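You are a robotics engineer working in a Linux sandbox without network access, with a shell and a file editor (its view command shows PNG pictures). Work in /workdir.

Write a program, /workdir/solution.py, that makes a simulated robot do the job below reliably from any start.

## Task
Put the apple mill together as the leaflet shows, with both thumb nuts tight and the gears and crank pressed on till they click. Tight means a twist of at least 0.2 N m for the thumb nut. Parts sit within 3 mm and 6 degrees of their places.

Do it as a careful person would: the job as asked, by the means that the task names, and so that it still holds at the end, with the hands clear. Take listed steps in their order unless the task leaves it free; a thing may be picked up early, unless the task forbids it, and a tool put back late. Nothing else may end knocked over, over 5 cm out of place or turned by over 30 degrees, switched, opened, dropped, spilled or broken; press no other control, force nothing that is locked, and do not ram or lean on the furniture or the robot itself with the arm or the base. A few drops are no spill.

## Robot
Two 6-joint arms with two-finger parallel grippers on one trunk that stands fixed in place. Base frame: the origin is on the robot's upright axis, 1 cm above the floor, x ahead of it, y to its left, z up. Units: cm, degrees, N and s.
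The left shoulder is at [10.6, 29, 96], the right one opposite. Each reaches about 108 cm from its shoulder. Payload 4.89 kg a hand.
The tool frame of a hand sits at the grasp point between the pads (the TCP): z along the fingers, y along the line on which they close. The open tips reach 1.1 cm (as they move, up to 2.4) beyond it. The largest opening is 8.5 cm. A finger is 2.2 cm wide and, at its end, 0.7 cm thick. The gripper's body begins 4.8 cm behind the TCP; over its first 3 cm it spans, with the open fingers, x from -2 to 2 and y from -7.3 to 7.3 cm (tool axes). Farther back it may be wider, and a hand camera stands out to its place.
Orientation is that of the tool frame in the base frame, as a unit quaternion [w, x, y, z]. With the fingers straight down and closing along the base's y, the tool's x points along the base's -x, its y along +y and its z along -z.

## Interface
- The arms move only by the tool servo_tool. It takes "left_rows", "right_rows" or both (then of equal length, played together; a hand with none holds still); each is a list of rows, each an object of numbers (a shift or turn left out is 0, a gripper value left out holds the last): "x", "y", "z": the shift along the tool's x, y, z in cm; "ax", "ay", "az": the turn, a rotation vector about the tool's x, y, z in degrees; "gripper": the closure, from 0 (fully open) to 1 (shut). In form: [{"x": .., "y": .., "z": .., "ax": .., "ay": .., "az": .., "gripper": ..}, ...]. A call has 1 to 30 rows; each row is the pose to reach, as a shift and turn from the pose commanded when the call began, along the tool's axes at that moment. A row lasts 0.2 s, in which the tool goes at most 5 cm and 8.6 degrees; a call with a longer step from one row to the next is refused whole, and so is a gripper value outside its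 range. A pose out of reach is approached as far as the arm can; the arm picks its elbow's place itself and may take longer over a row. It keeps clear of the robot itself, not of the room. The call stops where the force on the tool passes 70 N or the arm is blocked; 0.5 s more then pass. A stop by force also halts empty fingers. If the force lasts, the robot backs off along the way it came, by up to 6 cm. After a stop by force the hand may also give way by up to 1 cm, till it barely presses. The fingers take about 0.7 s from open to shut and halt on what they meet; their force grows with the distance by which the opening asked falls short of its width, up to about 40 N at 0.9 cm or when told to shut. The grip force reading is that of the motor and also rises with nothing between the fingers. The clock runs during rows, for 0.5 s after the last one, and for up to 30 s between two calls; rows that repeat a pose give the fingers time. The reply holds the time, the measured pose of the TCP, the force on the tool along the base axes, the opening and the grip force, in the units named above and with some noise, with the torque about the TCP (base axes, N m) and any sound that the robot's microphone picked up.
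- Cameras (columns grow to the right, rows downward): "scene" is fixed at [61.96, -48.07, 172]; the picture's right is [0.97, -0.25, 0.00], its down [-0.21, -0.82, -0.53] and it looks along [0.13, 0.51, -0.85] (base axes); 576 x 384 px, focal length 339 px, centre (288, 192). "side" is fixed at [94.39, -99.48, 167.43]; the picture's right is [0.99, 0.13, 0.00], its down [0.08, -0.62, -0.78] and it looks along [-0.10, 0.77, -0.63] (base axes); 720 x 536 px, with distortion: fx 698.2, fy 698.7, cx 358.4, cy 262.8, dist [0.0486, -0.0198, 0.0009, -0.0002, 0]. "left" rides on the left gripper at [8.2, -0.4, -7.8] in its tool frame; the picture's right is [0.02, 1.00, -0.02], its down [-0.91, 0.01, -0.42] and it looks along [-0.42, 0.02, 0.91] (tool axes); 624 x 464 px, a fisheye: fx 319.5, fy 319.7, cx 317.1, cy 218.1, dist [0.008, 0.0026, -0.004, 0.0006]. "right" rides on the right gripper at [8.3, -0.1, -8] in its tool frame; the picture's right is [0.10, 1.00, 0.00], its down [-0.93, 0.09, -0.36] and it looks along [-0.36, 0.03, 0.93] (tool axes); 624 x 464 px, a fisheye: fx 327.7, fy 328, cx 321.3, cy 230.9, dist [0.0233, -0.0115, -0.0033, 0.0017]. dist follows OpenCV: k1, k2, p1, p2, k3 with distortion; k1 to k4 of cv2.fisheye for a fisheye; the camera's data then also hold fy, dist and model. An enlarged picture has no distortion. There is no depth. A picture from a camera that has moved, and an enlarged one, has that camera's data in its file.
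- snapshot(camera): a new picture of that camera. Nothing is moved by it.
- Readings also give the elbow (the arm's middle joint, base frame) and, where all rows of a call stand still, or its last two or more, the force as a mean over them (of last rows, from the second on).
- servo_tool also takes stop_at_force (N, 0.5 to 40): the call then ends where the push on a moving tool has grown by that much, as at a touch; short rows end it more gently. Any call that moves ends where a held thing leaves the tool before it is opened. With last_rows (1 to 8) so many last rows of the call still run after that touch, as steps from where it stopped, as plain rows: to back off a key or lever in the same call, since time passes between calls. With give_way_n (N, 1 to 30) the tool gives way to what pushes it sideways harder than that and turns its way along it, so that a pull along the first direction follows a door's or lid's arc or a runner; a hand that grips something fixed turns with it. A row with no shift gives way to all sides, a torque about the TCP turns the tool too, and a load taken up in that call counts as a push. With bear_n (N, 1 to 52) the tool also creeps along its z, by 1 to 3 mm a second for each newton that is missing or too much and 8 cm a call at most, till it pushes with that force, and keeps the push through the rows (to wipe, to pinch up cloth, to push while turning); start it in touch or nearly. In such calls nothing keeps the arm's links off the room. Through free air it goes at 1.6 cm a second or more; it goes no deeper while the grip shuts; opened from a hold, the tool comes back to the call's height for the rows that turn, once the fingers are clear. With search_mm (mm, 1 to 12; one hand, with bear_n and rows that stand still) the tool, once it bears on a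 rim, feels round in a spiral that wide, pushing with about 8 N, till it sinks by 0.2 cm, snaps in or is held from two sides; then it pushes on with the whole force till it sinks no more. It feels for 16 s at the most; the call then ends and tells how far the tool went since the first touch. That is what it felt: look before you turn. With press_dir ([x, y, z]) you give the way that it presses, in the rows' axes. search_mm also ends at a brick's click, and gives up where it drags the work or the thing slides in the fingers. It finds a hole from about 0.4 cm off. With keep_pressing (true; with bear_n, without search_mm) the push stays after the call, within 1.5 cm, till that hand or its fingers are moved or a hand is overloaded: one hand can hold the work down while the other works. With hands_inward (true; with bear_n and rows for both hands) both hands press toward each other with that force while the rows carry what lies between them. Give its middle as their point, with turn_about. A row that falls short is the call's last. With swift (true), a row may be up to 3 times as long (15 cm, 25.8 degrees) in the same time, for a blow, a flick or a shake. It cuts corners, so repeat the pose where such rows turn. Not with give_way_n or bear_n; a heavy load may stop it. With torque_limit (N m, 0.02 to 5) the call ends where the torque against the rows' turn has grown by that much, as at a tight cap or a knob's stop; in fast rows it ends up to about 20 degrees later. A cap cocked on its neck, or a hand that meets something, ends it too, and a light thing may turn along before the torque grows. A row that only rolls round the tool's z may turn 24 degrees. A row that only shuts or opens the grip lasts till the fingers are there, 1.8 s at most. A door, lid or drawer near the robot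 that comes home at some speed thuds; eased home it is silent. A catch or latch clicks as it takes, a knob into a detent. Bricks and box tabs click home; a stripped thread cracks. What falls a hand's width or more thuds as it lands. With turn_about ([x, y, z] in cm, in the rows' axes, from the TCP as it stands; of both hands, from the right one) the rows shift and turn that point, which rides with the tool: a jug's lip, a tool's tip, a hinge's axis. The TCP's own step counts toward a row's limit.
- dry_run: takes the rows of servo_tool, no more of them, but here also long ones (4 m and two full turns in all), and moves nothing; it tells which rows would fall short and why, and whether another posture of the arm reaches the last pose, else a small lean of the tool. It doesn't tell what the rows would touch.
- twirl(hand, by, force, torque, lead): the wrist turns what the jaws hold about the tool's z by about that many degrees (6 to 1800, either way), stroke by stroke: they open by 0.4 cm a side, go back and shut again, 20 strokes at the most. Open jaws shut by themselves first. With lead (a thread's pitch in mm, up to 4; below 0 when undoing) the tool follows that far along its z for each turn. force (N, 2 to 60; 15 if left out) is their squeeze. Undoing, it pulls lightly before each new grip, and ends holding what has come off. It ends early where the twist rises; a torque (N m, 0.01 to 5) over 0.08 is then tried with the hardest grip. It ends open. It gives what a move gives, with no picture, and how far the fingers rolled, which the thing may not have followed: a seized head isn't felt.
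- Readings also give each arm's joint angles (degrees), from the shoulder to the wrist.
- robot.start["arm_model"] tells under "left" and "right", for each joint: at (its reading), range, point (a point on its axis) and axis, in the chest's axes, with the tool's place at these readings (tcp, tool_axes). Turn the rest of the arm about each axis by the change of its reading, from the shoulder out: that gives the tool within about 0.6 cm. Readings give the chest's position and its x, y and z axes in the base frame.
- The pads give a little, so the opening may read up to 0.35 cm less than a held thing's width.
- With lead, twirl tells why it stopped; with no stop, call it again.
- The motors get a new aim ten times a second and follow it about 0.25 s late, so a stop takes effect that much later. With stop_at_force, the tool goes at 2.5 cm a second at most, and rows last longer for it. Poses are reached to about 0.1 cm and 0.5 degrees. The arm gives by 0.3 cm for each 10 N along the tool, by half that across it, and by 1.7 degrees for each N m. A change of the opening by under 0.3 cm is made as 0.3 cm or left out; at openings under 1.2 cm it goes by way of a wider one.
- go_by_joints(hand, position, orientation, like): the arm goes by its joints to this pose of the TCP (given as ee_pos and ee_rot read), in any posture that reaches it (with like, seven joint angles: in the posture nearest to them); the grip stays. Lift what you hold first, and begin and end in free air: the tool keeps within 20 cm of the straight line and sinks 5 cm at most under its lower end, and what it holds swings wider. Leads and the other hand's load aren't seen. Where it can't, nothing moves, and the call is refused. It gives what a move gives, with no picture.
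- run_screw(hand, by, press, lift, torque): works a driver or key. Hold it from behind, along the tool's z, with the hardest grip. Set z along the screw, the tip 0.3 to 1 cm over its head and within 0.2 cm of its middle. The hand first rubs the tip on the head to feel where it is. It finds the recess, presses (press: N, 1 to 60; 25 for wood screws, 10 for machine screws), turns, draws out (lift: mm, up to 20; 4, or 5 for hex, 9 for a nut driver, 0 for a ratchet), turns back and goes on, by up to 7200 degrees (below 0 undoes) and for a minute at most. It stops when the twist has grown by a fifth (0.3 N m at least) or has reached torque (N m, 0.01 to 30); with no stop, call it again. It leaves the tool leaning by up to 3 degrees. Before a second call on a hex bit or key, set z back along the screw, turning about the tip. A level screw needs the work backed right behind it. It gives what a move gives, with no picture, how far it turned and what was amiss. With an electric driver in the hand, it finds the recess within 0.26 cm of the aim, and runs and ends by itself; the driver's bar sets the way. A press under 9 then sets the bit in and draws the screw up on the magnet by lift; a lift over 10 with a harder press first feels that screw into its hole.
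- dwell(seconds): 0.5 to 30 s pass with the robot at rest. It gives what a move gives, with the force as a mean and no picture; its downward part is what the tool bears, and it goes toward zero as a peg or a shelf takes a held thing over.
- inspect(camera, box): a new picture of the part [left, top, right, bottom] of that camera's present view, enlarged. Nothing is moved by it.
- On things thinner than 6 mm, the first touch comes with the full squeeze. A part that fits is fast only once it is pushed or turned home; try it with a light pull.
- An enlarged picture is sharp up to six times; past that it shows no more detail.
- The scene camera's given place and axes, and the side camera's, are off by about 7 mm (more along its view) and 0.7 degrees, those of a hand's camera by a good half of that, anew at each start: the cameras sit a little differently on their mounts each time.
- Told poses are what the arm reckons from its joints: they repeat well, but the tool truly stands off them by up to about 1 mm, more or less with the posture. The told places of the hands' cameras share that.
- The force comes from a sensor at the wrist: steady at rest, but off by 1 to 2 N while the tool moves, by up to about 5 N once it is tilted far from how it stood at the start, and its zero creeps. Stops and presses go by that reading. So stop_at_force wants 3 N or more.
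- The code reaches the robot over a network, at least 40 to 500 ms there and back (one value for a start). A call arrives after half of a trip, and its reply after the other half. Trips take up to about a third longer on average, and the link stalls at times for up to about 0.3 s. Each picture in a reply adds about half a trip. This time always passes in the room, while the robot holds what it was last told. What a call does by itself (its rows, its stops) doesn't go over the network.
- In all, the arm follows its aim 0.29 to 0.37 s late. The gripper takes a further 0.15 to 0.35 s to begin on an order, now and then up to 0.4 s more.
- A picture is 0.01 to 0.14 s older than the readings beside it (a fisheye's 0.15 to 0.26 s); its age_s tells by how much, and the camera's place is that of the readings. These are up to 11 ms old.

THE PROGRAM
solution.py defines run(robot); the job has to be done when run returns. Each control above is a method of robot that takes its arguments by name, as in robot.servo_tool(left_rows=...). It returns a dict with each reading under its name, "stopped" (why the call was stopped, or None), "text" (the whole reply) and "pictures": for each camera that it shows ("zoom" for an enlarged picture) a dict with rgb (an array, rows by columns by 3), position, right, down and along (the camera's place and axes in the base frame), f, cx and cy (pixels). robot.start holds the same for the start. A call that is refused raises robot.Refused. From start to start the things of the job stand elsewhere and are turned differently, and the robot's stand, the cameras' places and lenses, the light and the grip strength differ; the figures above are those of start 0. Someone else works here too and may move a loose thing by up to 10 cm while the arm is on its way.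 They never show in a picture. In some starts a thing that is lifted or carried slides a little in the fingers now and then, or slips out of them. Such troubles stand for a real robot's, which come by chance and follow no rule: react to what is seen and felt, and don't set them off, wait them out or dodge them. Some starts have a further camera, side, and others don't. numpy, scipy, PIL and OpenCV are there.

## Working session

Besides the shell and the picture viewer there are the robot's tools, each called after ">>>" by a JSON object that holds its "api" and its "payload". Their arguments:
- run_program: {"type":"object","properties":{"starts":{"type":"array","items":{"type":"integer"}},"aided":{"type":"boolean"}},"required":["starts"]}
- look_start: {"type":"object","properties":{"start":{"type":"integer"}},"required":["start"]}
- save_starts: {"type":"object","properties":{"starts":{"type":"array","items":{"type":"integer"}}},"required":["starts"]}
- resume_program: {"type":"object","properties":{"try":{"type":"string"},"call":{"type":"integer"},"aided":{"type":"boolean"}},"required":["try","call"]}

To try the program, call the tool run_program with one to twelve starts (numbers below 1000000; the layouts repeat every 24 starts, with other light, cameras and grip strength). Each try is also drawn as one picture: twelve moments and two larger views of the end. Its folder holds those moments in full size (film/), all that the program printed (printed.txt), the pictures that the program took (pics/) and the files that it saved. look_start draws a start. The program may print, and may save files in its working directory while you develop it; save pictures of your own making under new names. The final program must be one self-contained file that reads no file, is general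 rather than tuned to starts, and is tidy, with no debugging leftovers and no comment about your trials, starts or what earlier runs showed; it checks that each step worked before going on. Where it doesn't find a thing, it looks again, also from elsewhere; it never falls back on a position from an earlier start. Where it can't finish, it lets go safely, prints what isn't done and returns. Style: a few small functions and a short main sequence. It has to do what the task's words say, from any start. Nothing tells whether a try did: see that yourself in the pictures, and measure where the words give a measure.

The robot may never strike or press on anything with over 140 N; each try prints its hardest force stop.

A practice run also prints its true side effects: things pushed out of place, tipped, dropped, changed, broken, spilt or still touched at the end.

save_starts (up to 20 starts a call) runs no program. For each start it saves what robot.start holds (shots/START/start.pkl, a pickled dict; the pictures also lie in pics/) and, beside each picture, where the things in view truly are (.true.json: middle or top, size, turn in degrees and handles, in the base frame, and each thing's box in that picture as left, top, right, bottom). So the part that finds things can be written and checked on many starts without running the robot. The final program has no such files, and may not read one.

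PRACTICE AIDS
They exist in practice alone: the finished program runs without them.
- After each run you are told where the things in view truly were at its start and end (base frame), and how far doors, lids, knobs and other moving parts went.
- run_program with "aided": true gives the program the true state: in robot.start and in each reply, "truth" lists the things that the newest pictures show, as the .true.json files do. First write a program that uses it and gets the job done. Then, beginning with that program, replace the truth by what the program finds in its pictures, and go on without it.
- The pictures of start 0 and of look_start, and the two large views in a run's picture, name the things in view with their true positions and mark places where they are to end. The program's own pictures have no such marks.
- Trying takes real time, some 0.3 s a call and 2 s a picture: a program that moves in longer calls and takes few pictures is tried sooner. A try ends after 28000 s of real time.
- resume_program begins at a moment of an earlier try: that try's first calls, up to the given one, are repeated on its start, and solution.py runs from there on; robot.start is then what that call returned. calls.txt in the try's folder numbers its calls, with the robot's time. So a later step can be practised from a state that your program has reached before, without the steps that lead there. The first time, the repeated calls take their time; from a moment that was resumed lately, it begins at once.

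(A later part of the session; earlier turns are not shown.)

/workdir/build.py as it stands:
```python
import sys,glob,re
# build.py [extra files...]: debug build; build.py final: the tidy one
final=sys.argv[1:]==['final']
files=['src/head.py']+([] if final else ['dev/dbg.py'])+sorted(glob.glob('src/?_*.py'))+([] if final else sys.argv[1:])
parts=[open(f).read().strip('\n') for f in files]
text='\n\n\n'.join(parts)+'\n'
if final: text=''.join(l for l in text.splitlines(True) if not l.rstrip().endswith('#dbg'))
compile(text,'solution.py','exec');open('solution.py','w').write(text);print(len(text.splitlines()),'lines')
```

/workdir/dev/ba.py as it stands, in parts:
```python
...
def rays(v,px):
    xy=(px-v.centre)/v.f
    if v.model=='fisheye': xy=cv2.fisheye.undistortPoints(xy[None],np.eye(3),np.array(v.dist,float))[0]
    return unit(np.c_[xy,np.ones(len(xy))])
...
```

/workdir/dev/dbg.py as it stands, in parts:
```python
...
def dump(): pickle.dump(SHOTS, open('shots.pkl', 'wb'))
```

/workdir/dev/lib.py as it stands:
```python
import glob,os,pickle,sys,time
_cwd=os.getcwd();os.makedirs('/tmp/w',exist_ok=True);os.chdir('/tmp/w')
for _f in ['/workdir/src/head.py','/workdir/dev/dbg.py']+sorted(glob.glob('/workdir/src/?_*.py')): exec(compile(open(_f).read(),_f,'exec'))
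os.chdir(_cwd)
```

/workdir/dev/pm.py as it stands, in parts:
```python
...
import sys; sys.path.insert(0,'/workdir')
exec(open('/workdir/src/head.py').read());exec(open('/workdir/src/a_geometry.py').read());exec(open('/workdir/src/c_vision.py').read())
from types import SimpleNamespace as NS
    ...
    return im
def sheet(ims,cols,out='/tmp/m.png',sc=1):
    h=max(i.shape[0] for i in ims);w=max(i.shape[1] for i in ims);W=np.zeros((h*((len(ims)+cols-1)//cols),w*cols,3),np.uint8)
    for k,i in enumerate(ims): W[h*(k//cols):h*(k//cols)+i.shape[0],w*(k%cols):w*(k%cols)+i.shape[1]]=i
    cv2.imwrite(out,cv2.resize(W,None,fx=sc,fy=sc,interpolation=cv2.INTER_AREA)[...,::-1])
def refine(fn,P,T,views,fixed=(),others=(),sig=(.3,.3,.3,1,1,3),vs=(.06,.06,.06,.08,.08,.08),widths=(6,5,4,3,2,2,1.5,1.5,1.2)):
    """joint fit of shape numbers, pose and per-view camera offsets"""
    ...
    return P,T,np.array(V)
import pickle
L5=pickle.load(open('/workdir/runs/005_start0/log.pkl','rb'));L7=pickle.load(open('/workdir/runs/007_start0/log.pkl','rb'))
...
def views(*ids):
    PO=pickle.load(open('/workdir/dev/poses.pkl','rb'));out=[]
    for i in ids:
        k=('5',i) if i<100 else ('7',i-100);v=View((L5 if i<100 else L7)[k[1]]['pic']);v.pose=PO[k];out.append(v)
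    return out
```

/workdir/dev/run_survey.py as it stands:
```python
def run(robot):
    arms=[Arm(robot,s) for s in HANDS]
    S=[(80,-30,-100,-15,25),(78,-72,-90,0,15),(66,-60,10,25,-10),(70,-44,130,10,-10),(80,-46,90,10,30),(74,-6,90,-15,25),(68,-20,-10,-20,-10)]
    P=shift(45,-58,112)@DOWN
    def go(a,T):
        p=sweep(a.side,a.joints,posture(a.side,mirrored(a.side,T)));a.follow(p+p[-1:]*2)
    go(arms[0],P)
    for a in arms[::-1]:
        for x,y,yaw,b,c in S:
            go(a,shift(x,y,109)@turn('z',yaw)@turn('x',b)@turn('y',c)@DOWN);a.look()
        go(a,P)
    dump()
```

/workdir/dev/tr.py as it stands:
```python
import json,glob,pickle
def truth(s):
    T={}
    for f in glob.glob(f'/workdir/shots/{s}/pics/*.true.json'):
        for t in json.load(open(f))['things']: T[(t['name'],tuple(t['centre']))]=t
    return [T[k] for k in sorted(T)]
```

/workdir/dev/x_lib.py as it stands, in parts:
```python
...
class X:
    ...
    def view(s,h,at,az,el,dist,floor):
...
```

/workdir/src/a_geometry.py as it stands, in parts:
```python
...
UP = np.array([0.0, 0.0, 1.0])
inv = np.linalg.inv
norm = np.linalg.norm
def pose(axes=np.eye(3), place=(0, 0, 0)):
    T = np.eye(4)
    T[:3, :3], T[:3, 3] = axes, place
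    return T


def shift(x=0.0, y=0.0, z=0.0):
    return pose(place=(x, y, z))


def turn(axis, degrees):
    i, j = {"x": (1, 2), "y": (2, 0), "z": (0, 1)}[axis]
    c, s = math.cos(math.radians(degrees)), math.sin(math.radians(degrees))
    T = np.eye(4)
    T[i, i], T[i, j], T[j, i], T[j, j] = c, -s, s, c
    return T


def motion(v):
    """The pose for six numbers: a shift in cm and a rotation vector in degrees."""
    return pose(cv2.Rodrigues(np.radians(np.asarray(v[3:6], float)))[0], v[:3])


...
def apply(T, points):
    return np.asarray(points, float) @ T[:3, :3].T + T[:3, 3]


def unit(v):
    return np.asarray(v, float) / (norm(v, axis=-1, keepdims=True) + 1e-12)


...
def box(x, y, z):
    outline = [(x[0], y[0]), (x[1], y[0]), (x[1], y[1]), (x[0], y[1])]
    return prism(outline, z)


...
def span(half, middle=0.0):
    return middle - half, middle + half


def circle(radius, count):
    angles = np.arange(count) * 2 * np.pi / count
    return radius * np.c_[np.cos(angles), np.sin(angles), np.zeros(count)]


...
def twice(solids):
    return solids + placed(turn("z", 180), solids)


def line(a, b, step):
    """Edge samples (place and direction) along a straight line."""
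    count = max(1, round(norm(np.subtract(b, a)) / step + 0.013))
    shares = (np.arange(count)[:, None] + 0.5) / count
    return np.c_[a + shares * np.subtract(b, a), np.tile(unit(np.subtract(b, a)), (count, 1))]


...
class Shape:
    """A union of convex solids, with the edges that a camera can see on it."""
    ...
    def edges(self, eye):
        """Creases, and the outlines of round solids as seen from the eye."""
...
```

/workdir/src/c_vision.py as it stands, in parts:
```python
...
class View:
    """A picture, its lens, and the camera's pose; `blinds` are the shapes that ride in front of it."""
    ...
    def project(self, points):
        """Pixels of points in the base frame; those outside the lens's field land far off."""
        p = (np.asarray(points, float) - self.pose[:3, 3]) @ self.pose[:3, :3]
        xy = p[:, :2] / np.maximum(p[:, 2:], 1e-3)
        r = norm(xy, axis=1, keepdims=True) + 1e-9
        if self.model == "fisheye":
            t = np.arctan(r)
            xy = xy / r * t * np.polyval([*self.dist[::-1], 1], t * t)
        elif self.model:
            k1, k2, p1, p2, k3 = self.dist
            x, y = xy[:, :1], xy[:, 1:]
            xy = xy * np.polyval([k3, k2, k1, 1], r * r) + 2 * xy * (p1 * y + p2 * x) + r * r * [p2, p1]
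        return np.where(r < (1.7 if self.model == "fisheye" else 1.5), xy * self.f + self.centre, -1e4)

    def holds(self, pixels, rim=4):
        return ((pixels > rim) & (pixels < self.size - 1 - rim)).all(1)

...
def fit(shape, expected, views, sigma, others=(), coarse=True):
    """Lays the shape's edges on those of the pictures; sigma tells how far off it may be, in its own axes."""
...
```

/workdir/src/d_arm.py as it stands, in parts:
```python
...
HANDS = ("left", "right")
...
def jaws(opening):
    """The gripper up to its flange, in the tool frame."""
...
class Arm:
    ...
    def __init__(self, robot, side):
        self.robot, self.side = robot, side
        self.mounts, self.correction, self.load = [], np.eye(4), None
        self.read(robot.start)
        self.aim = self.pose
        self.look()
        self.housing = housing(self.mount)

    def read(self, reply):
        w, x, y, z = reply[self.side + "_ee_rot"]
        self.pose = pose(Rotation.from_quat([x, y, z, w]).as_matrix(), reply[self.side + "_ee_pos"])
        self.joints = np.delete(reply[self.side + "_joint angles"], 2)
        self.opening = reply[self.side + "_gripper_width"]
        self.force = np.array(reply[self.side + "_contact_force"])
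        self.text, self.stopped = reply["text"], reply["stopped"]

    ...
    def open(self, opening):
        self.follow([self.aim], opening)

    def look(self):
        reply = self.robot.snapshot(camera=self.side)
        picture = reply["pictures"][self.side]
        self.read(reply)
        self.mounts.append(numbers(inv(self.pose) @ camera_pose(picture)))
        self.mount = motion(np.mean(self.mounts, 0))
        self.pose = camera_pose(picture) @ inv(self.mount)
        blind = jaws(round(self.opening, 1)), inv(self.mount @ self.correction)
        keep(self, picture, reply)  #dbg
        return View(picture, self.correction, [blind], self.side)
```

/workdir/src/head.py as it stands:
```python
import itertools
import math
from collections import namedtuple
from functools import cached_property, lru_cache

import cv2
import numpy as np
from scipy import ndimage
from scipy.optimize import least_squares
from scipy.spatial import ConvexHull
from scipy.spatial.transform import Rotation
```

```bash
cd /workdir; ls runs; tail -12 runs/*_start3/log.txt | cut -c1-200
```

```text
002_start0
003_start5
004_start0
005_start0
006_start0
007_start0
008_start0
010_start0
011_start1
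011_start3
011_start34
011_start4
011_start7
011_start8
```

```bash
cd /workdir; rm -rf runs/011_*; python3 - <<'E'
p='src/d_arm.py';s=open(p).read()
s=s.replace('''        picture = reply["pictures"][self.side]
        self.read(reply)
''','''        picture = reply["pictures"][self.side]
''').replace('motion(np.mean(self.mounts, 0))','motion(trim_mean(self.mounts, 0.25))')
open(p,'w').write(s)
p='src/head.py';s=open(p).read()
s+='from scipy.stats import trim_mean\n'
open(p,'w').write(s)
E
python3 build.py dev/run_survey.py
```

```text
553 lines
```

>>> {"api": "run_program", "payload": {"starts": [3], "aided": true}}

```text
start 3: the program ran to its end; ended at 63 s after 33 calls; force stops 0; side effects: none; picture: runs/012_start3/film.png
truly, at the start (base frame, cm): mill frame middle [72.5, 26.3, 80.3], turned -170.0 degrees; pulp dish middle [78.3, 46.9, 75.4], turned 82.0 degrees; long roller middle [85.0, 1.3, 77.1], turned -67.0 degrees; short roller middle [82.5, 10.0, 77.1], turned -67.0 degrees; scraper board middle [52.9, 46.8, 77.5], turned -61.0 degrees; bearing bar middle [80.7, -7.3, 73.7], turned 11.0 degrees; scraper board middle [60.4, 56.5, 77.5], turned -89.0 degrees; bearing bar middle [85.3, -13.2, 73.7], turned 17.0 degrees; hopper middle [75.7, 65.7, 77.4], turned 174.0 degrees; finger guard middle [57.8, 75.5, 74.2], turned 121.0 degrees; large gear middle [78.8, -25.5, 74.5], turned -175.0 degrees; small gear middle [64.4, 4.7, 74.5], turned 107.0 degrees; crank middle [66.3, -18.0, 74.3], turned 144.0 degrees; thumb nut middle [56.0, 23.1, 74.1], turned 127.0 degrees; thumb nut middle [60.5, -11.7, 74.1], turned 161.0 degrees; roller rest middle [84.8, 6.0, 75.2], turned -67.0 degrees
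truly, at the end (base frame, cm): mill frame middle [72.5, 26.3, 80.3], turned -170.0 degrees; pulp dish middle [78.3, 46.9, 75.4], turned 82.0 degrees; long roller middle [85.0, 1.3, 77.1], turned -67.0 degrees; short roller middle [82.5, 10.0, 77.1], turned -67.0 degrees; scraper board middle [52.9, 46.8, 77.5], turned -61.0 degrees; bearing bar middle [80.7, -7.3, 73.7], turned 11.0 degrees; scraper board middle [60.4, 56.5, 77.5], turned -89.0 degrees; bearing bar middle [85.3, -13.2, 73.7], turned 17.0 degrees; hopper middle [75.7, 65.7, 77.4], turned 174.0 degrees; finger guard middle [57.8, 75.5, 74.2], turned 121.0 degrees; large gear middle [78.8, -25.5, 74.5], turned -175.0 degrees; small gear middle [64.4, 4.7, 74.5], turned 107.0 degrees; crank middle [66.3, -18.0, 74.3], turned 144.0 degrees; thumb nut middle [56.0, 23.1, 74.1], turned 127.0 degrees; thumb nut middle [60.5, -11.7, 74.1], turned 161.0 degrees
```

```bash
cd /workdir; tail -8 runs/*_start3/log.txt | cut -c1-200
```

```text
   47   #26 l shot 12
   49   #27 l  9  at [ 79.94  45.95 109.03] err [-0.03 -0.06 -0.04 -0.07 -0.06 -0.09] F [-0.2  0.  -1.1] w 8.5 
   50   #28 l shot 13
   52   #29 l  12  at [ 73.94   5.97 108.96] err [-0.04 -0.07  0.01  0.15 -0.   -0.22] F [ 0.1  0.6 -0.6] w 8.5 
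   53   #30 l shot 14
   55   #31 l  15  at [ 68.    20.04 108.99] err [-0.    0.03  0.02  0.21 -0.03 -0.09] F [ 0.3 -0.5 -0.4] w 8.5 
   57   #32 l shot 15
   59   #33 l  16  at [ 45.07  58.05 112.03] err [-0.07  0.05 -0.03  0.    0.   -0.11] F [ 0.4 -0.1  0.1] w 8.5 
```

>>> {"api": "run_program", "payload": {"starts": [1,4,7,8,34], "aided": true}}

```text
start 1: the program ran to its end; ended at 63 s after 33 calls; force stops 0; side effects: none; picture: runs/013_start1/film.png
truly, at the start (base frame, cm): mill frame middle [93.2, -19.0, 81.0], turned -14.0 degrees; pulp dish middle [73.7, 4.2, 76.1], turned -108.0 degrees; long roller middle [88.2, -42.6, 77.8], turned -105.0 degrees; short roller middle [91.7, -34.2, 77.8], turned -105.0 degrees; scraper board middle [81.7, 16.7, 78.2], turned -112.0 degrees; bearing bar middle [77.8, -56.5, 74.5], turned -29.0 degrees; scraper board middle [78.7, 23.0, 78.2], turned -94.0 degrees; bearing bar middle [80.0, -70.1, 74.5], turned -146.0 degrees; hopper middle [101.4, 11.3, 78.1], turned 11.0 degrees; finger guard middle [95.4, 35.2, 75.0], turned 54.0 degrees; large gear middle [62.7, -56.7, 75.3], turned 27.0 degrees; small gear middle [104.4, -3.5, 75.3], turned 62.0 degrees; crank middle [67.8, -13.4, 75.1], turned -17.0 degrees; thumb nut middle [59.4, -37.8, 74.9], turned 129.0 degrees; thumb nut middle [84.1, 0.0, 74.9], turned 69.0 degrees; roller rest middle [91.0, -38.8, 76.0], turned -105.0 degrees
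truly, at the end (base frame, cm): mill frame middle [93.2, -19.0, 81.0], turned -14.0 degrees; pulp dish middle [73.7, 4.2, 76.1], turned -108.0 degrees; long roller middle [88.2, -42.6, 77.8], turned -105.0 degrees; short roller middle [91.7, -34.2, 77.8], turned -105.0 degrees; scraper board middle [81.7, 16.7, 78.2], turned -112.0 degrees; bearing bar middle [77.8, -56.5, 74.5], turned -29.0 degrees; scraper board middle [78.7, 23.0, 78.2], turned -94.0 degrees; bearing bar middle [80.0, -70.1, 74.5], turned -146.0 degrees; hopper middle [101.4, 11.3, 78.1], turned 11.0 degrees; finger guard middle [95.4, 35.2, 75.0], turned 54.0 degrees; large gear middle [62.7, -56.7, 75.3], turned 27.0 degrees; small gear middle [104.4, -3.5, 75.3], turned 62.0 degrees; crank middle [67.8, -13.4, 75.1], turned -17.0 degrees; thumb nut middle [59.4, -37.8, 74.9], turned 129.0 degrees; thumb nut middle [84.1, 0.0, 74.9], turned 69.0 degrees

start 4: the program ran to its end; ended at 69 s after 33 calls; force stops 0; side effects: none; picture: runs/013_start4/film.png
truly, at the start (base frame, cm): mill frame middle [83.2, 18.6, 80.6], turned -75.0 degrees; pulp dish middle [62.3, 34.6, 75.7], turned 9.0 degrees; long roller middle [97.3, 41.3, 77.4], turned -76.0 degrees; short roller middle [96.2, 50.3, 77.4], turned -76.0 degrees; scraper board middle [60.6, 44.7, 77.8], turned -70.0 degrees; bearing bar middle [102.2, -10.0, 74.0], turned 2.0 degrees; scraper board middle [70.7, 54.5, 77.8], turned -77.0 degrees; bearing bar middle [93.3, -22.6, 74.0], turned 153.0 degrees; hopper middle [90.6, -0.4, 77.7], turned 14.0 degrees; finger guard middle [87.3, 60.2, 74.5], turned 6.0 degrees; large gear middle [78.5, -30.8, 74.8], turned -159.0 degrees; small gear middle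 [73.4, -4.7, 74.8], turned 139.0 degrees; crank middle [75.5, -14.4, 74.6], turned -28.0 degrees; thumb nut middle [77.3, 39.0, 74.4], turned 156.0 degrees; thumb nut middle [68.3, 20.4, 74.4], turned -102.0 degrees
truly, at the end (base frame, cm): mill frame middle [83.2, 18.6, 80.6], turned -75.0 degrees; pulp dish middle [62.3, 34.6, 75.7], turned 9.0 degrees; long roller middle [97.3, 41.3, 77.4], turned -76.0 degrees; short roller middle [96.2, 50.3, 77.4], turned -76.0 degrees; scraper board middle [60.6, 44.7, 77.8], turned -70.0 degrees; bearing bar middle [102.2, -10.0, 74.0], turned 2.0 degrees; scraper board middle [70.7, 54.5, 77.8], turned -77.0 degrees; bearing bar middle [93.3, -22.6, 74.0], turned 153.0 degrees; hopper middle [90.6, -0.4, 77.7], turned 14.0 degrees; finger guard middle [87.3, 60.2, 74.5], turned 6.0 degrees; large gear middle [78.5, -30.8, 74.8], turned -159.0 degrees; small gear middle [73.4, -4.7, 74.8], turned 139.0 degrees; crank middle [75.5, -14.4, 74.6], turned -28.0 degrees; thumb nut middle [77.3, 39.0, 74.4], turned 156.0 degrees; thumb nut middle [68.3, 20.4, 74.4], turned -102.0 degrees

start 7: the program ran to its end; ended at 75 s after 33 calls; force stops 0; side effects: none; picture: runs/013_start7/film.png
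truly, at the start (base frame, cm): mill frame middle [89.4, -26.5, 82.0], turned -94.0 degrees; pulp dish middle [98.8, -7.2, 77.1], turned 69.0 degrees; long roller middle [91.4, -57.0, 78.9], turned -74.0 degrees; short roller middle [90.0, -48.0, 78.9], turned -74.0 degrees; scraper board middle [82.5, 3.3, 79.2], turned -88.0 degrees; bearing bar middle [82.2, -63.7, 75.5], turned 166.0 degrees; scraper board middle [85.5, 14.5, 79.2], turned -102.0 degrees; bearing bar middle [85.0, -76.7, 75.5], turned -15.0 degrees; hopper middle [108.3, 13.8, 79.1], turned -20.0 degrees; finger guard middle [75.3, 14.6, 76.0], turned 77.0 degrees; large gear middle [73.0, -51.9, 76.3], turned 54.0 degrees; small gear middle [68.8, -39.1, 76.3], turned -22.0 degrees; crank middle [61.6, -52.5, 76.1], turned -83.0 degrees; thumb nut middle [66.2, -66.0, 75.9], turned -172.0 degrees; thumb nut middle [70.9, -22.8, 75.9], turned 41.0 degrees; roller rest middle [91.8, -52.3, 77.0], turned -74.0 degrees
truly, at the end (base frame, cm): mill frame middle [89.4, -26.5, 82.0], turned -94.0 degrees; pulp dish middle [98.8, -7.2, 77.1], turned 69.0 degrees; long roller middle [91.4, -57.0, 78.9], turned -74.0 degrees; short roller middle [90.0, -48.0, 78.9], turned -74.0 degrees; scraper board middle [82.5, 3.3, 79.2], turned -88.0 degrees; bearing bar middle [82.2, -63.7, 75.5], turned 166.0 degrees; scraper board middle [85.5, 14.5, 79.2], turned -102.0 degrees; bearing bar middle [85.0, -76.7, 75.5], turned -15.0 degrees; hopper middle [108.3, 13.8, 79.1], turned -20.0 degrees; finger guard middle [75.3, 14.6, 76.0], turned 77.0 degrees; large gear middle [73.0, -51.9, 76.3], turned 54.0 degrees; small gear middle [68.8, -39.1, 76.3], turned -22.0 degrees; crank middle [61.6, -52.5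, 76.1], turned -83.0 degrees; thumb nut middle [66.2, -66.0, 75.9], turned -172.0 degrees; thumb nut middle [70.9, -22.8, 75.9], turned 41.0 degrees

start 8: the program ran to its end; ended at 67 s after 33 calls; force stops 0; side effects: none; picture: runs/013_start8/film.png
truly, at the start (base frame, cm): mill frame middle [88.8, 19.9, 81.3], turned 96.0 degrees; pulp dish middle [59.9, 40.0, 76.4], turned -173.0 degrees; long roller middle [71.9, 42.1, 78.1], turned -163.0 degrees; short roller middle [80.9, 43.6, 78.1], turned -163.0 degrees; scraper board middle [58.8, 49.5, 78.5], turned -98.0 degrees; bearing bar middle [71.4, -22.2, 74.8], turned -157.0 degrees; scraper board middle [56.8, 57.3, 78.5], turned -101.0 degrees; bearing bar middle [94.3, -21.6, 74.8], turned -99.0 degrees; hopper middle [91.2, -4.0, 78.4], turned 31.0 degrees; finger guard middle [69.0, 68.5, 75.3], turned -176.0 degrees; large gear middle [83.5, -27.7, 75.6], turned -106.0 degrees; small gear middle [65.6, 18.8, 75.6], turned 32.0 degrees; crank middle [63.6, 0.7, 75.4], turned -6.0 degrees; thumb nut middle [75.7, -13.9, 75.2], turned -157.0 degrees; thumb nut middle [66.1, 26.0, 75.2], turned 162.0 degrees
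truly, at the end (base frame, cm): mill frame middle [88.8, 19.9, 81.3], turned 96.0 degrees; pulp dish middle [59.9, 40.0, 76.4], turned -173.0 degrees; long roller middle [71.9, 42.1, 78.1], turned -163.0 degrees; short roller middle [80.9, 43.6, 78.1], turned -163.0 degrees; scraper board middle [58.8, 49.5, 78.5], turned -98.0 degrees; bearing bar middle [71.4, -22.2, 74.8], turned -157.0 degrees; scraper board middle [56.8, 57.3, 78.5], turned -101.0 degrees; bearing bar middle [94.3, -21.6, 74.8], turned -99.0 degrees; hopper middle [91.2, -4.0, 78.4], turned 31.0 degrees; finger guard middle [69.0, 68.5, 75.3], turned -176.0 degrees; large gear middle [83.5, -27.7, 75.6], turned -106.0 degrees; small gear middle [65.6, 18.8, 75.6], turned 32.0 degrees; crank middle [63.6, 0.7, 75.4], turned -6.0 degrees; thumb nut middle [75.7, -13.9, 75.2], turned -157.0 degrees; thumb nut middle [66.1, 26.0, 75.2], turned 162.0 degrees

start 34: the program ran to its end; ended at 67 s after 33 calls; force stops 0; side effects: none; picture: runs/013_start34/film.png
truly, at the start (base frame, cm): mill frame middle [83.5, -8.4, 82.0], turned -92.0 degrees; pulp dish middle [77.2, 11.5, 77.2], turned 23.0 degrees; long roller middle [87.5, -34.4, 78.9], turned -100.0 degrees; short roller middle [90.2, -25.7, 78.9], turned -100.0 degrees; scraper board middle [70.9, 18.7, 79.3], turned -82.0 degrees; bearing bar middle [64.2, -41.8, 75.5], turned -97.0 degrees; scraper board middle [74.2, 26.9, 79.3], turned -84.0 degrees; bearing bar middle [96.7, -53.5, 75.5], turned -76.0 degrees; hopper middle [102.9, 18.9, 79.2], turned 60.0 degrees; finger guard middle [94.6, 41.2, 76.0], turned 36.0 degrees; large gear middle [67.4, -13.9, 76.3], turned -98.0 degrees; small gear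 middle [71.1, -34.8, 76.3], turned -93.0 degrees; crank middle [80.5, -51.4, 76.1], turned 161.0 degrees; thumb nut middle [64.6, -28.2, 75.9], turned 122.0 degrees; thumb nut middle [63.5, -2.1, 75.9], turned -32.0 degrees; roller rest middle [89.9, -30.3, 77.0], turned -100.0 degrees
truly, at the end (base frame, cm): mill frame middle [83.5, -8.4, 82.0], turned -92.0 degrees; pulp dish middle [77.2, 11.5, 77.2], turned 23.0 degrees; long roller middle [87.5, -34.4, 78.9], turned -100.0 degrees; short roller middle [90.2, -25.7, 78.9], turned -100.0 degrees; scraper board middle [70.9, 18.7, 79.3], turned -82.0 degrees; bearing bar middle [64.2, -41.8, 75.5], turned -97.0 degrees; scraper board middle [74.2, 26.9, 79.3], turned -84.0 degrees; bearing bar middle [96.7, -53.5, 75.5], turned -76.0 degrees; hopper middle [102.9, 18.9, 79.2], turned 60.0 degrees; finger guard middle [94.6, 41.2, 76.0], turned 36.0 degrees; large gear middle [67.4, -13.9, 76.3], turned -98.0 degrees; small gear middle [71.1, -34.8, 76.3], turned -93.0 degrees; crank middle [80.5, -51.4, 76.1], turned 161.0 degrees; thumb nut middle [64.6, -28.2, 75.9], turned 122.0 degrees; thumb nut middle [63.5, -2.1, 75.9], turned -32.0 degrees
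```

```bash
cd /workdir; tail -qn1 runs/013*/log.txt | cut -c1-60; cat >> dev/lib.py <<'E'
def shots(run):
    f=glob.glob(f'/workdir/runs/{run}/shots.pkl')[0];L=pickle.load(open(f,'rb'))
    for s in L: s['pic']=dict(s['pic'],rgb=cv2.imdecode(s['pic']['rgb'],1))
    return L
def view_of(s,correction=None):
    c=s['correction'] if correction is None else correction
    return View(s['pic'],c,[(jaws(round(s['opening'],1)),inv(s['mount']@c))],s['side'])
def draw(view,items,color=(0,255,0),k=1,im=None):
    if im is None: im=cv2.resize(view.rgb,None,fx=k,fy=k,interpolation=cv2.INTER_CUBIC)
    for i,(sh,T) in enumerate(items):
        e=view.edges(sh,T,[a for j,a in enumerate(items) if j!=i])
        for p,q in zip(view.project(apply(T,e[:,:3]-.06*e[:,3:])),view.project(apply(T,e[:,:3]+.06*e[:,3:]))):
            cv2.line(im,tuple(((p+.5)*k*16-8).astype(int)),tuple(((q+.5)*k*16-8).astype(int)),color,1,cv2.LINE_AA,4)
    return im
def sheet(ims,cols,out='/tmp/m.png',sc=1):
    h=max(i.shape[0] for i in ims);w=max(i.shape[1] for i in ims);W=np.zeros((h*((len(ims)+cols-1)//cols),w*cols,3),np.uint8)
    for k,i in enumerate(ims): W[h*(k//cols):h*(k//cols)+i.shape[0],w*(k%cols):w*(k%cols)+i.shape[1]]=i
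    cv2.imwrite(out,cv2.resize(W,None,fx=sc,fy=sc,interpolation=cv2.INTER_AREA)[...,::-1])
sys.path.insert(0,'/workdir/dev')
from tr import truth
E
python3 - <<'E'
exec(open('/workdir/dev/lib.py').read())
L=shots('013_start4');sheet([s['pic']['rgb'] for s in L[2:]],4,sc=.62)
E
```

```text
   59   #33 l  16  at [ 45.    58.04 112.05] err [ 0.    0.0
   60   #33 l  16  at [ 44.98  58.03 112.01] err [ 0.02  0.0
   62   #33 l  16  at [ 45.05  58.02 112.02] err [-0.05  0.0
   65   #33 l  16  at [ 45.01  57.99 111.93] err [-0.01 -0.0
   60   #33 l  16  at [ 44.96  57.97 111.96] err [ 0.04 -0.0
```

View /tmp/m.png

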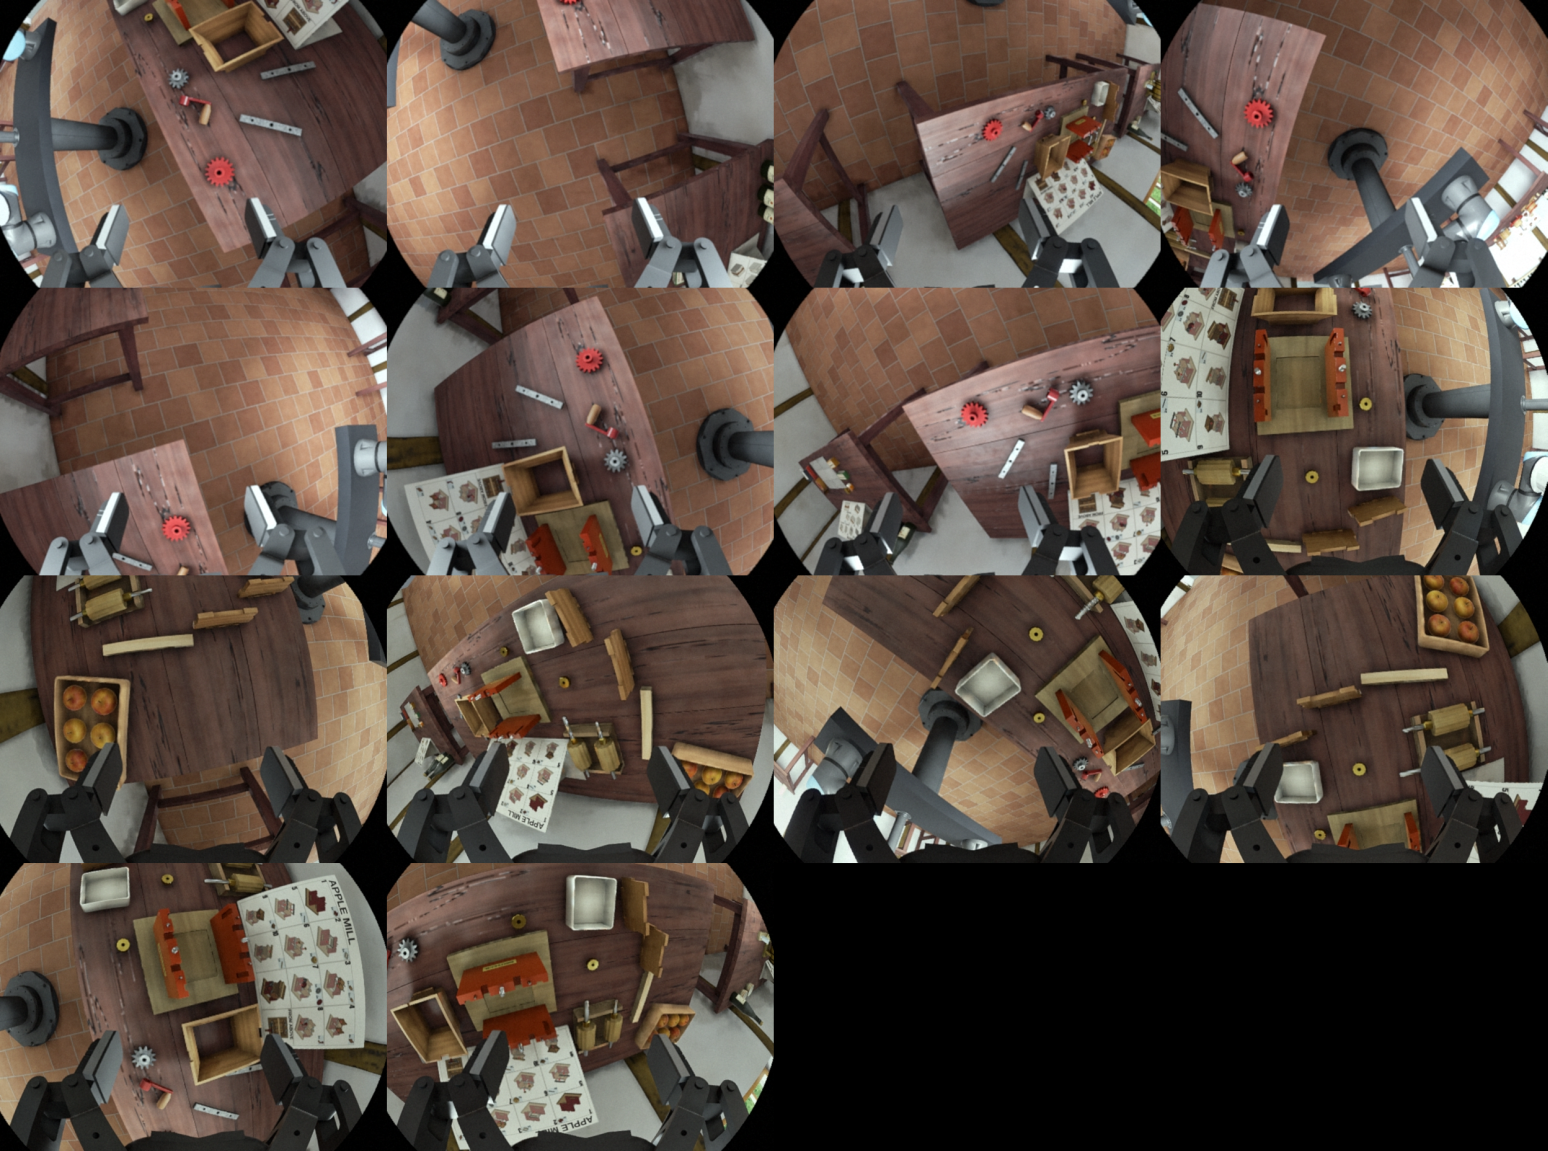

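```bash
cd /workdir; python3 - <<'E'
p='src/c_vision.py';s=open(p).read()
s=s.replace('''    def holds(self, pixels, rim=4):''','''    def rays(self, pixels):
        """Directions of pixels of the fisheye, in the camera's axes."""
        xy = cv2.fisheye.undistortPoints(((pixels - self.centre) / self.f)[None], np.eye(3), np.float64(self.dist))[0]
        return unit(np.c_[xy, np.ones(len(xy))])

    def holds(self, pixels, rim=4):''')
s=s.replace('''        if self.model == "fisheye":
            t = np.arctan(r)
            xy = xy / r * t * np.polyval([*self.dist[::-1], 1], t * t)
        elif self.model:
            k1, k2, p1, p2, k3 = self.dist
            x, y = xy[:, :1], xy[:, 1:]
            xy = xy * np.polyval([k3, k2, k1, 1], r * r) + 2 * xy * (p1 * y + p2 * x) + r * r * [p2, p1]
        return np.where(r < (1.7 if self.model == "fisheye" else 1.5), xy * self.f + self.centre, -1e4)
''','''        if self.model == "fisheye":
            t = np.arctan(r)
            xy = xy / r * t * np.polyval([*self.dist[::-1], 1], t * t)
        return np.where(r < 1.6, xy * self.f + self.centre, -1e4)
''')
open(p,'w').write(s)
E
cat > src/e_calibrate.py <<'E'
# ---------------------------------------------------------------- calibrating the hand cameras

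def features(view):
    grey = cv2.createCLAHE(3.0, (4, 4)).apply(cv2.cvtColor(view.rgb, cv2.COLOR_RGB2GRAY))
    spots, codes = cv2.SIFT_create(1500, contrastThreshold=0.02).detectAndCompute(grey, None)
    return view.rays(np.array([spot.pt for spot in spots]) - 0.25), np.sqrt(codes / codes.sum(1, keepdims=True))


def crossing(A, B, a, b):
    """For rays a and b of cameras A and B: by how many degrees they miss, where they meet, and how squarely."""
    a, b = np.einsum("...ij,...j->...i", A[..., :3, :3], a), np.einsum("...ij,...j->...i", B[..., :3, :3], b)
    base, normal = B[..., :3, 3] - A[..., :3, 3], np.cross(a, b)
    sine = norm(normal, axis=1) + 1e-9
    along_a, along_b = ((np.cross(base, ray) * normal).sum(1) / sine ** 2 for ray in (b, a))
    miss = np.degrees((normal * base).sum(1) / sine / np.hypot(along_a, along_b))
    return miss, A[..., :3, 3] + along_a[:, None] * a, sine * (np.minimum(along_a, along_b) > 18)


def shared_rays(views):
    """The features that two views share: the numbers of both views, and the rays in each."""
    found, matches = [features(view) for view in views], []
    for i, j in itertools.combinations(range(len(views)), 2):
        likeness = found[i][1] @ found[j][1].T
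        second, best = 1 - np.partition(likeness, -2, axis=1)[:, -2:].T
        a, b = found[i][0], found[j][0][likeness.argmax(1)]
        miss, _, sine = crossing(views[i].told, views[j].told, a, b)
        good = (best < 0.62 * second) & (abs(miss) < 1.8) & (sine > 0.08)
        matches.append((np.full(good.sum(), i), np.full(good.sum(), j), a[good], b[good]))
    return [np.concatenate(column) for column in zip(*matches)]


def calibrate(views):
    """Adjusts the views' poses till they agree; returns each camera's correction and the points seen."""
    i, j, a, b = shared_rays(views)
    hands = np.array([view.hand for view in views])
    prior = np.kron(inv(0.4 ** 2 * (hands[:, None] == hands) + 0.035 ** 2 * np.eye(len(views))), np.eye(6))
    errors, rows = np.zeros((len(views), 6)), np.arange(len(i))
    for width in (1.0, 0.7, 0.5, 0.35, 0.25, 0.18, 0.12, 0.1, 0.1, 0.1):
        poses = np.array([view.told @ motion(error) for view, error in zip(views, errors)])
        miss, points, sine = crossing(poses[i], poses[j], a, b)
        slopes = np.zeros((len(i), len(views), 6))
        for k, step in enumerate(map(motion, np.eye(6) * 0.01)):
            slopes[rows, i, k] = (crossing(poses[i] @ step, poses[j], a, b)[0] - miss) / 0.01
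            slopes[rows, j, k] = (crossing(poses[i], poses[j] @ step, a, b)[0] - miss) / 0.01
        slopes = slopes.reshape(len(i), -1)
        weighted = slopes.T / (width ** 2 + miss ** 2) / (1 + (miss / width) ** 2)
        errors -= np.linalg.solve(weighted @ slopes + prior, weighted @ miss + prior @ errors.ravel()).reshape(-1, 6)
    for view, error in zip(views, errors):
        view.pose = view.told @ motion(error)
    log('calibration', len(i), (abs(miss) < 0.1).sum(), np.bincount(np.r_[i, j][np.tile(abs(miss) < 0.1, 2)]), [(errors[hands == h].mean(0), errors[hands == h].std(0)) for h in HANDS])  #dbg
    return {hand: motion(errors[hands == hand].mean(0)) for hand in HANDS}, points[(abs(miss) < 0.1) & (sine > 0.25)]


def commonest(values, width):
    """The value round which most of the values gather."""
    middle = values[(abs(values[:, None] - values) < width).sum(1).argmax()]
    return float(np.median(values[abs(values - middle) < 2 * width]))
E
cat > /tmp/t1.py <<'E'
exec(open('/workdir/dev/lib.py').read())
log=print
for run in ['012_start3','013_start1','013_start4','013_start7','013_start8','013_start34']:
    L=shots(run);V=[view_of(s) for s in L[2:]];t=time.time();C,P=calibrate(V)
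    Z=P[(P[:,2]>60)&(P[:,2]<90)&(P[:,0]>45)&(P[:,0]<125)&(abs(P[:,1])<90)];z=commonest(Z[:,2],.12);Z=Z[abs(Z[:,2]-z)<.3]
    tz=[t['foot_top_z'][0] for t in truth(int(run.split('start')[1])) if t['name']=='mill frame']
    print(run,round(time.time()-t,1),'table',round(z,2),tz,len(Z),np.linalg.lstsq(np.c_[(Z[:,:2]-(80,0))/50,np.ones(len(Z))],Z[:,2],rcond=None)[0])
    pickle.dump(([v.pose for v in V],C,z,P),open(f'/tmp/cal_{run}.pkl','wb'))
E
python3 /tmp/t1.py | sed 's/array//g'
```

```text
calibration 3134 2437 [381  96 158 303 222 475 381 416 296 442 199 303 641 561] [(([ 0.24, -0.36,  0.78, -0.3 , -0.11, -0.37]), ([0.01, 0.02, 0.02, 0.02, 0.01, 0.02])), (([-0.34,  0.28, -0.59, -0.16,  0.13,  0.03]), ([0.02, 0.01, 0.02, 0.01, 0.01, 0.01]))]
012_start3 1.7 table 73.17 [73.1] 741 [-0.03  0.02 73.17]
calibration 2997 2173 [385 418 564 267 507 534 542 212 114 109 186 193 214 101] [(([ 0.18, -0.15,  0.01,  0.29,  0.19,  0.31]), ([0.02, 0.01, 0.01, 0.01, 0.01, 0.03])), (([ 0.14, -0.07, -0.25,  0.19,  0.25,  0.25]), ([0.02, 0.01, 0.03, 0.01, 0.03, 0.02]))]
013_start1 1.6 table 73.92 [73.9] 624 [ 0.03 -0.04 73.9 ]
calibration 2479 1922 [377 196 197 287 292 473 408 304  87 193  85  92 506 347] [(([ 0.06,  0.13,  0.55,  0.2 , -0.07,  0.62]), ([0.01, 0.01, 0.01, 0.01, 0.01, 0.01])), (([ 0.1 , -0.4 , -0.32,  0.21, -0.07,  0.01]), ([0.01, 0.01, 0.01, 0.01, 0.01, 0.01]))]
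013_start4 1.5 table 73.44 [73.4] 726 [-0.07 -0.02 73.43]
calibration 2564 1947 [244 288 307 239 387 421 341 273 151 141 243 267 372 220] [(([-0.32, -0.13,  0.36, -0.18,  0.04, -0.5 ]), ([0.01, 0.01, 0.01, 0.01, 0.01, 0.01])), (([-0.27, -0.26, -0.17, -0.24, -0.41, -0.3 ]), ([0.01, 0.01, 0.03, 0.01, 0.01, 0.01]))]
013_start7 1.5 table 74.86 [74.9] 700 [ 0.02 -0.01 74.86]
calibration 2383 1819 [228  72 133 209 208 231 274 292 281 328 174 381 472 355] [(([-0.04, -0.2 ,  0.14,  0.02, -0.01,  0.06]), ([0.01, 0.01, 0.03, 0.01, 0.01, 0.01])), (([ 0.17,  0.17, -0.53,  0.17, -0.15,  0.2 ]), ([0.01, 0.01, 0.01, 0.01, 0.01, 0.01]))]
013_start8 1.6 table 74.14 [74.2] 500 [-0.09  0.03 74.13]
calibration 3613 2885 [442 442 450 522 563 597 446 375 269 235 365 353 455 256] [(([ 0.12,  0.04, -0.09,  0.24,  0.06,  0.12]), ([0.01, 0.01, 0.02, 0.01, 0.01, 0.01])), (([ 0.07,  0.23, -0.26,  0.31, -0.5 ,  0.38]), ([0.01, 0.01, 0.02, 0.02, 0.02, 0.01]))]
013_start34 1.5 table 74.89 [74.9] 1659 [-0.04 -0.04 74.88]
```

```bash
cd /workdir; python3 - <<'E'
import json
for s in (1,3,4,7,8,34):
    d=json.load(open(f'shots/{s}/pics/000_scene.true.json'));print(s,[ (k,v) for k,v in d.items() if k!='things'][:3].__repr__()[:420])
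E
cat > /tmp/t2.py <<'E'
exec(open('/workdir/dev/lib.py').read())
ims=[]
for run in ['012_start3','013_start1','013_start4','013_start7','013_start8','013_start34']:
    L=shots(run);V=[view_of(s) for s in L[2:]];PO,C,z,P=pickle.load(open(f'/tmp/cal_{run}.pkl','rb'))
    X,Y=np.meshgrid(np.arange(140,35,-.4),np.arange(110,-110,-.4),indexing='ij');G=np.c_[X.ravel(),Y.ravel(),np.full(X.size,z)]
    best=np.zeros(X.size);im=np.zeros((X.size,3),np.uint8)
    for v,p in zip(V,PO):
        v.pose=p;px=v.project(G);w=unit(p[:3,3]-G)[:,2]*v.holds(px)*(px[:,1]<320)
        c=cv2.remap(v.rgb,np.float32(px.reshape(*X.shape,2)),None,cv2.INTER_LINEAR).reshape(-1,3);im[w>best]=c[w>best];best=np.maximum(best,w)
    im=im.reshape(*X.shape,3).copy()
    for p in P[(P[:,2]>z+3)]: cv2.circle(im,(int((110-p[1])/.4),int((140-p[0])/.4)),1,(0,255,int(min(255,(p[2]-z)*10))),-1)
    ims.append(im)
sheet(ims,2,sc=1.3)
E
python3 /tmp/t2.py
```

```text
1 [('time_s', 0.0)]
3 [('time_s', 0.0)]
4 [('time_s', 0.0)]
7 [('time_s', 0.0)]
8 [('time_s', 0.0)]
34 [('time_s', 0.0)]
```

View /tmp/m.png

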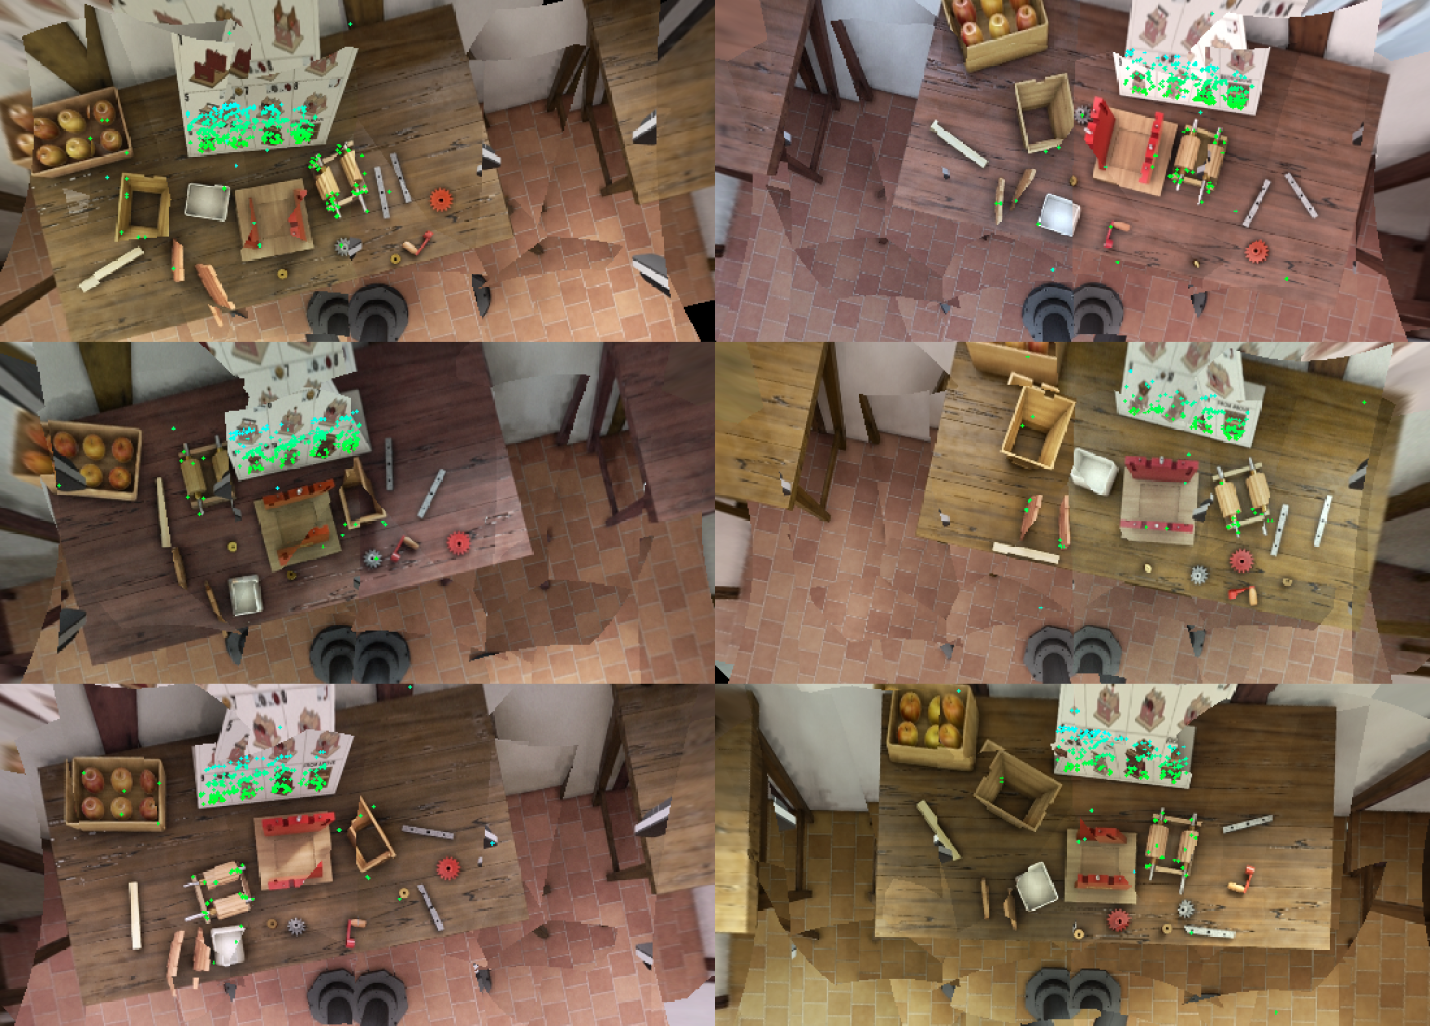

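```bash
cd /workdir; cat > /tmp/t3.py <<'E'
exec(open('/workdir/dev/pm.py').read().split('import pickle')[0])
exec(open('/workdir/dev/lib.py').read())
r=np.random.default_rng(0)
for run in ['012_start3','013_start1','013_start4','013_start7','013_start8','013_start34']:
    PO,C,z,P=pickle.load(open(f'/tmp/cal_{run}.pkl','rb'))
    Q=P[(P[:,2]>z+1)&(P[:,2]<z+30)&(P[:,0]>85)&(P[:,0]<140)];best=[]
    for _ in range(300):
        a,b,c=Q[r.choice(len(Q),3,replace=False)];n=unit(np.cross(b-a,c-a));I=Q[abs((Q-a)@n)<.3]
        if len(I)>len(best):best=I
    m=best.mean(0);n=np.linalg.svd(best-m)[2][2];n*=np.sign(n[2]);u=unit(np.cross(UP,n));s=(best-m)@u
    print(run,len(Q),len(best),'lean',np.degrees(np.arccos(n[2])).round(1),'yaw',np.degrees(np.arctan2(-n[1],-n[0])).round(1),'across',np.percentile(s,[0,2,98,100]),'z',best[:,2].min().round(1)-z,best[:,2].max().round(1)-z)
def crate(p):
    return Shape(twice([box(span(p.x),(p.y-p.t,p.y),(0,p.H)),box((p.x-p.t,p.x),span(p.y-p.t),(0,p.H))]))
ims=[]
for run,c,yaw in (('013_start8',(107,74),90),('013_start4',(103,81),85),('013_start34',(126,43),-2)):
    L=shots(run);V=[view_of(s) for s in L[2:]];PO,C,z,P=pickle.load(open(f'/tmp/cal_{run}.pkl','rb'))
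    for v,p in zip(V,PO):v.pose=p
    T=shift(*c,z)@turn('z',yaw);V=sorted(V,key=lambda v:-len(v.edges(crate(NS(x=14,y=10,t=.8,H=9)),T))/norm(v.pose[:3,3]-T[:3,3]))[:3]
    best=max(((fit(crate(NS(x=x,y=y,t=.8,H=H)),T,V,(2,2,.01,.01,.01,4)),x,y,H) for x,y in ((13,9),(14,10),(15,10),(15,11)) for H in (7,8,9,10)),key=lambda a:a[0].score)
    print(best[1:],best[0].score)
    Pm,T,_=refine(crate,dict(x=best[1],y=best[2],t=.8,H=best[3]),best[0].pose,V,sig=(.5,.5,.01,.01,.01,2),vs=(.01,)*6)
    for v in V[:2]:
        im=draw(v,[(crate(NS(**Pm)),T)],k=2);p=v.project(T[:3,3][None]+4*UP)[0]*2;ims.append(cv2.getRectSubPix(im,(440,400),tuple(map(float,p))))
sheet(ims,3)
E
python3 /tmp/t3.py
```

```text
012_start3 1041 941 lean 59.9 yaw 5.0 across [-17.78 -15.42  19.08  21.26] z 1.0321241614678343 26.33212416146783
013_start1 716 716 lean 38.8 yaw 6.3 across [-85.69 -37.17  14.67  26.08] z 0.9769830234694297 25.87698302346942
013_start4 491 413 lean 60.1 yaw 12.3 across [-22.7  -21.67  15.69  17.1 ] z 1.359788272480401 26.259788272480407
013_start7 372 320 lean 59.7 yaw -14.4 across [-27.54 -23.52  10.71  10.92] z 1.0439920304209522 24.24399203042094
013_start8 616 562 lean 59.6 yaw 6.3 across [-15.6  -14.51  22.91  24.52] z 1.0576927138356922 24.457692713835684
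013_start34 415 320 lean 60.2 yaw -6.8 across [-20.84 -19.1   18.46  20.5 ] z 1.0056188313815824 25.70561883138157
(13, 9, 7) 0.36023165251817874
x=12.72 y=8.64 t=0.14 H=6.25?
  at [103.71  72.24  74.14] 89.8 up [-0.  0.  1.]
(13, 9, 7) 0.3831828463554529
x=12.65? y=8.85 t=0.22? H=6.19?
  at [101.26  80.44  73.44] 85.15 up [-0.  0.  1.]
(14, 10, 7) 0.27634805596252626
x=12.94? y=10.24? t=0.15? H=6.10?
  at [127.72  43.91  74.89] -7.04 up [-0. -0.  1.]
```

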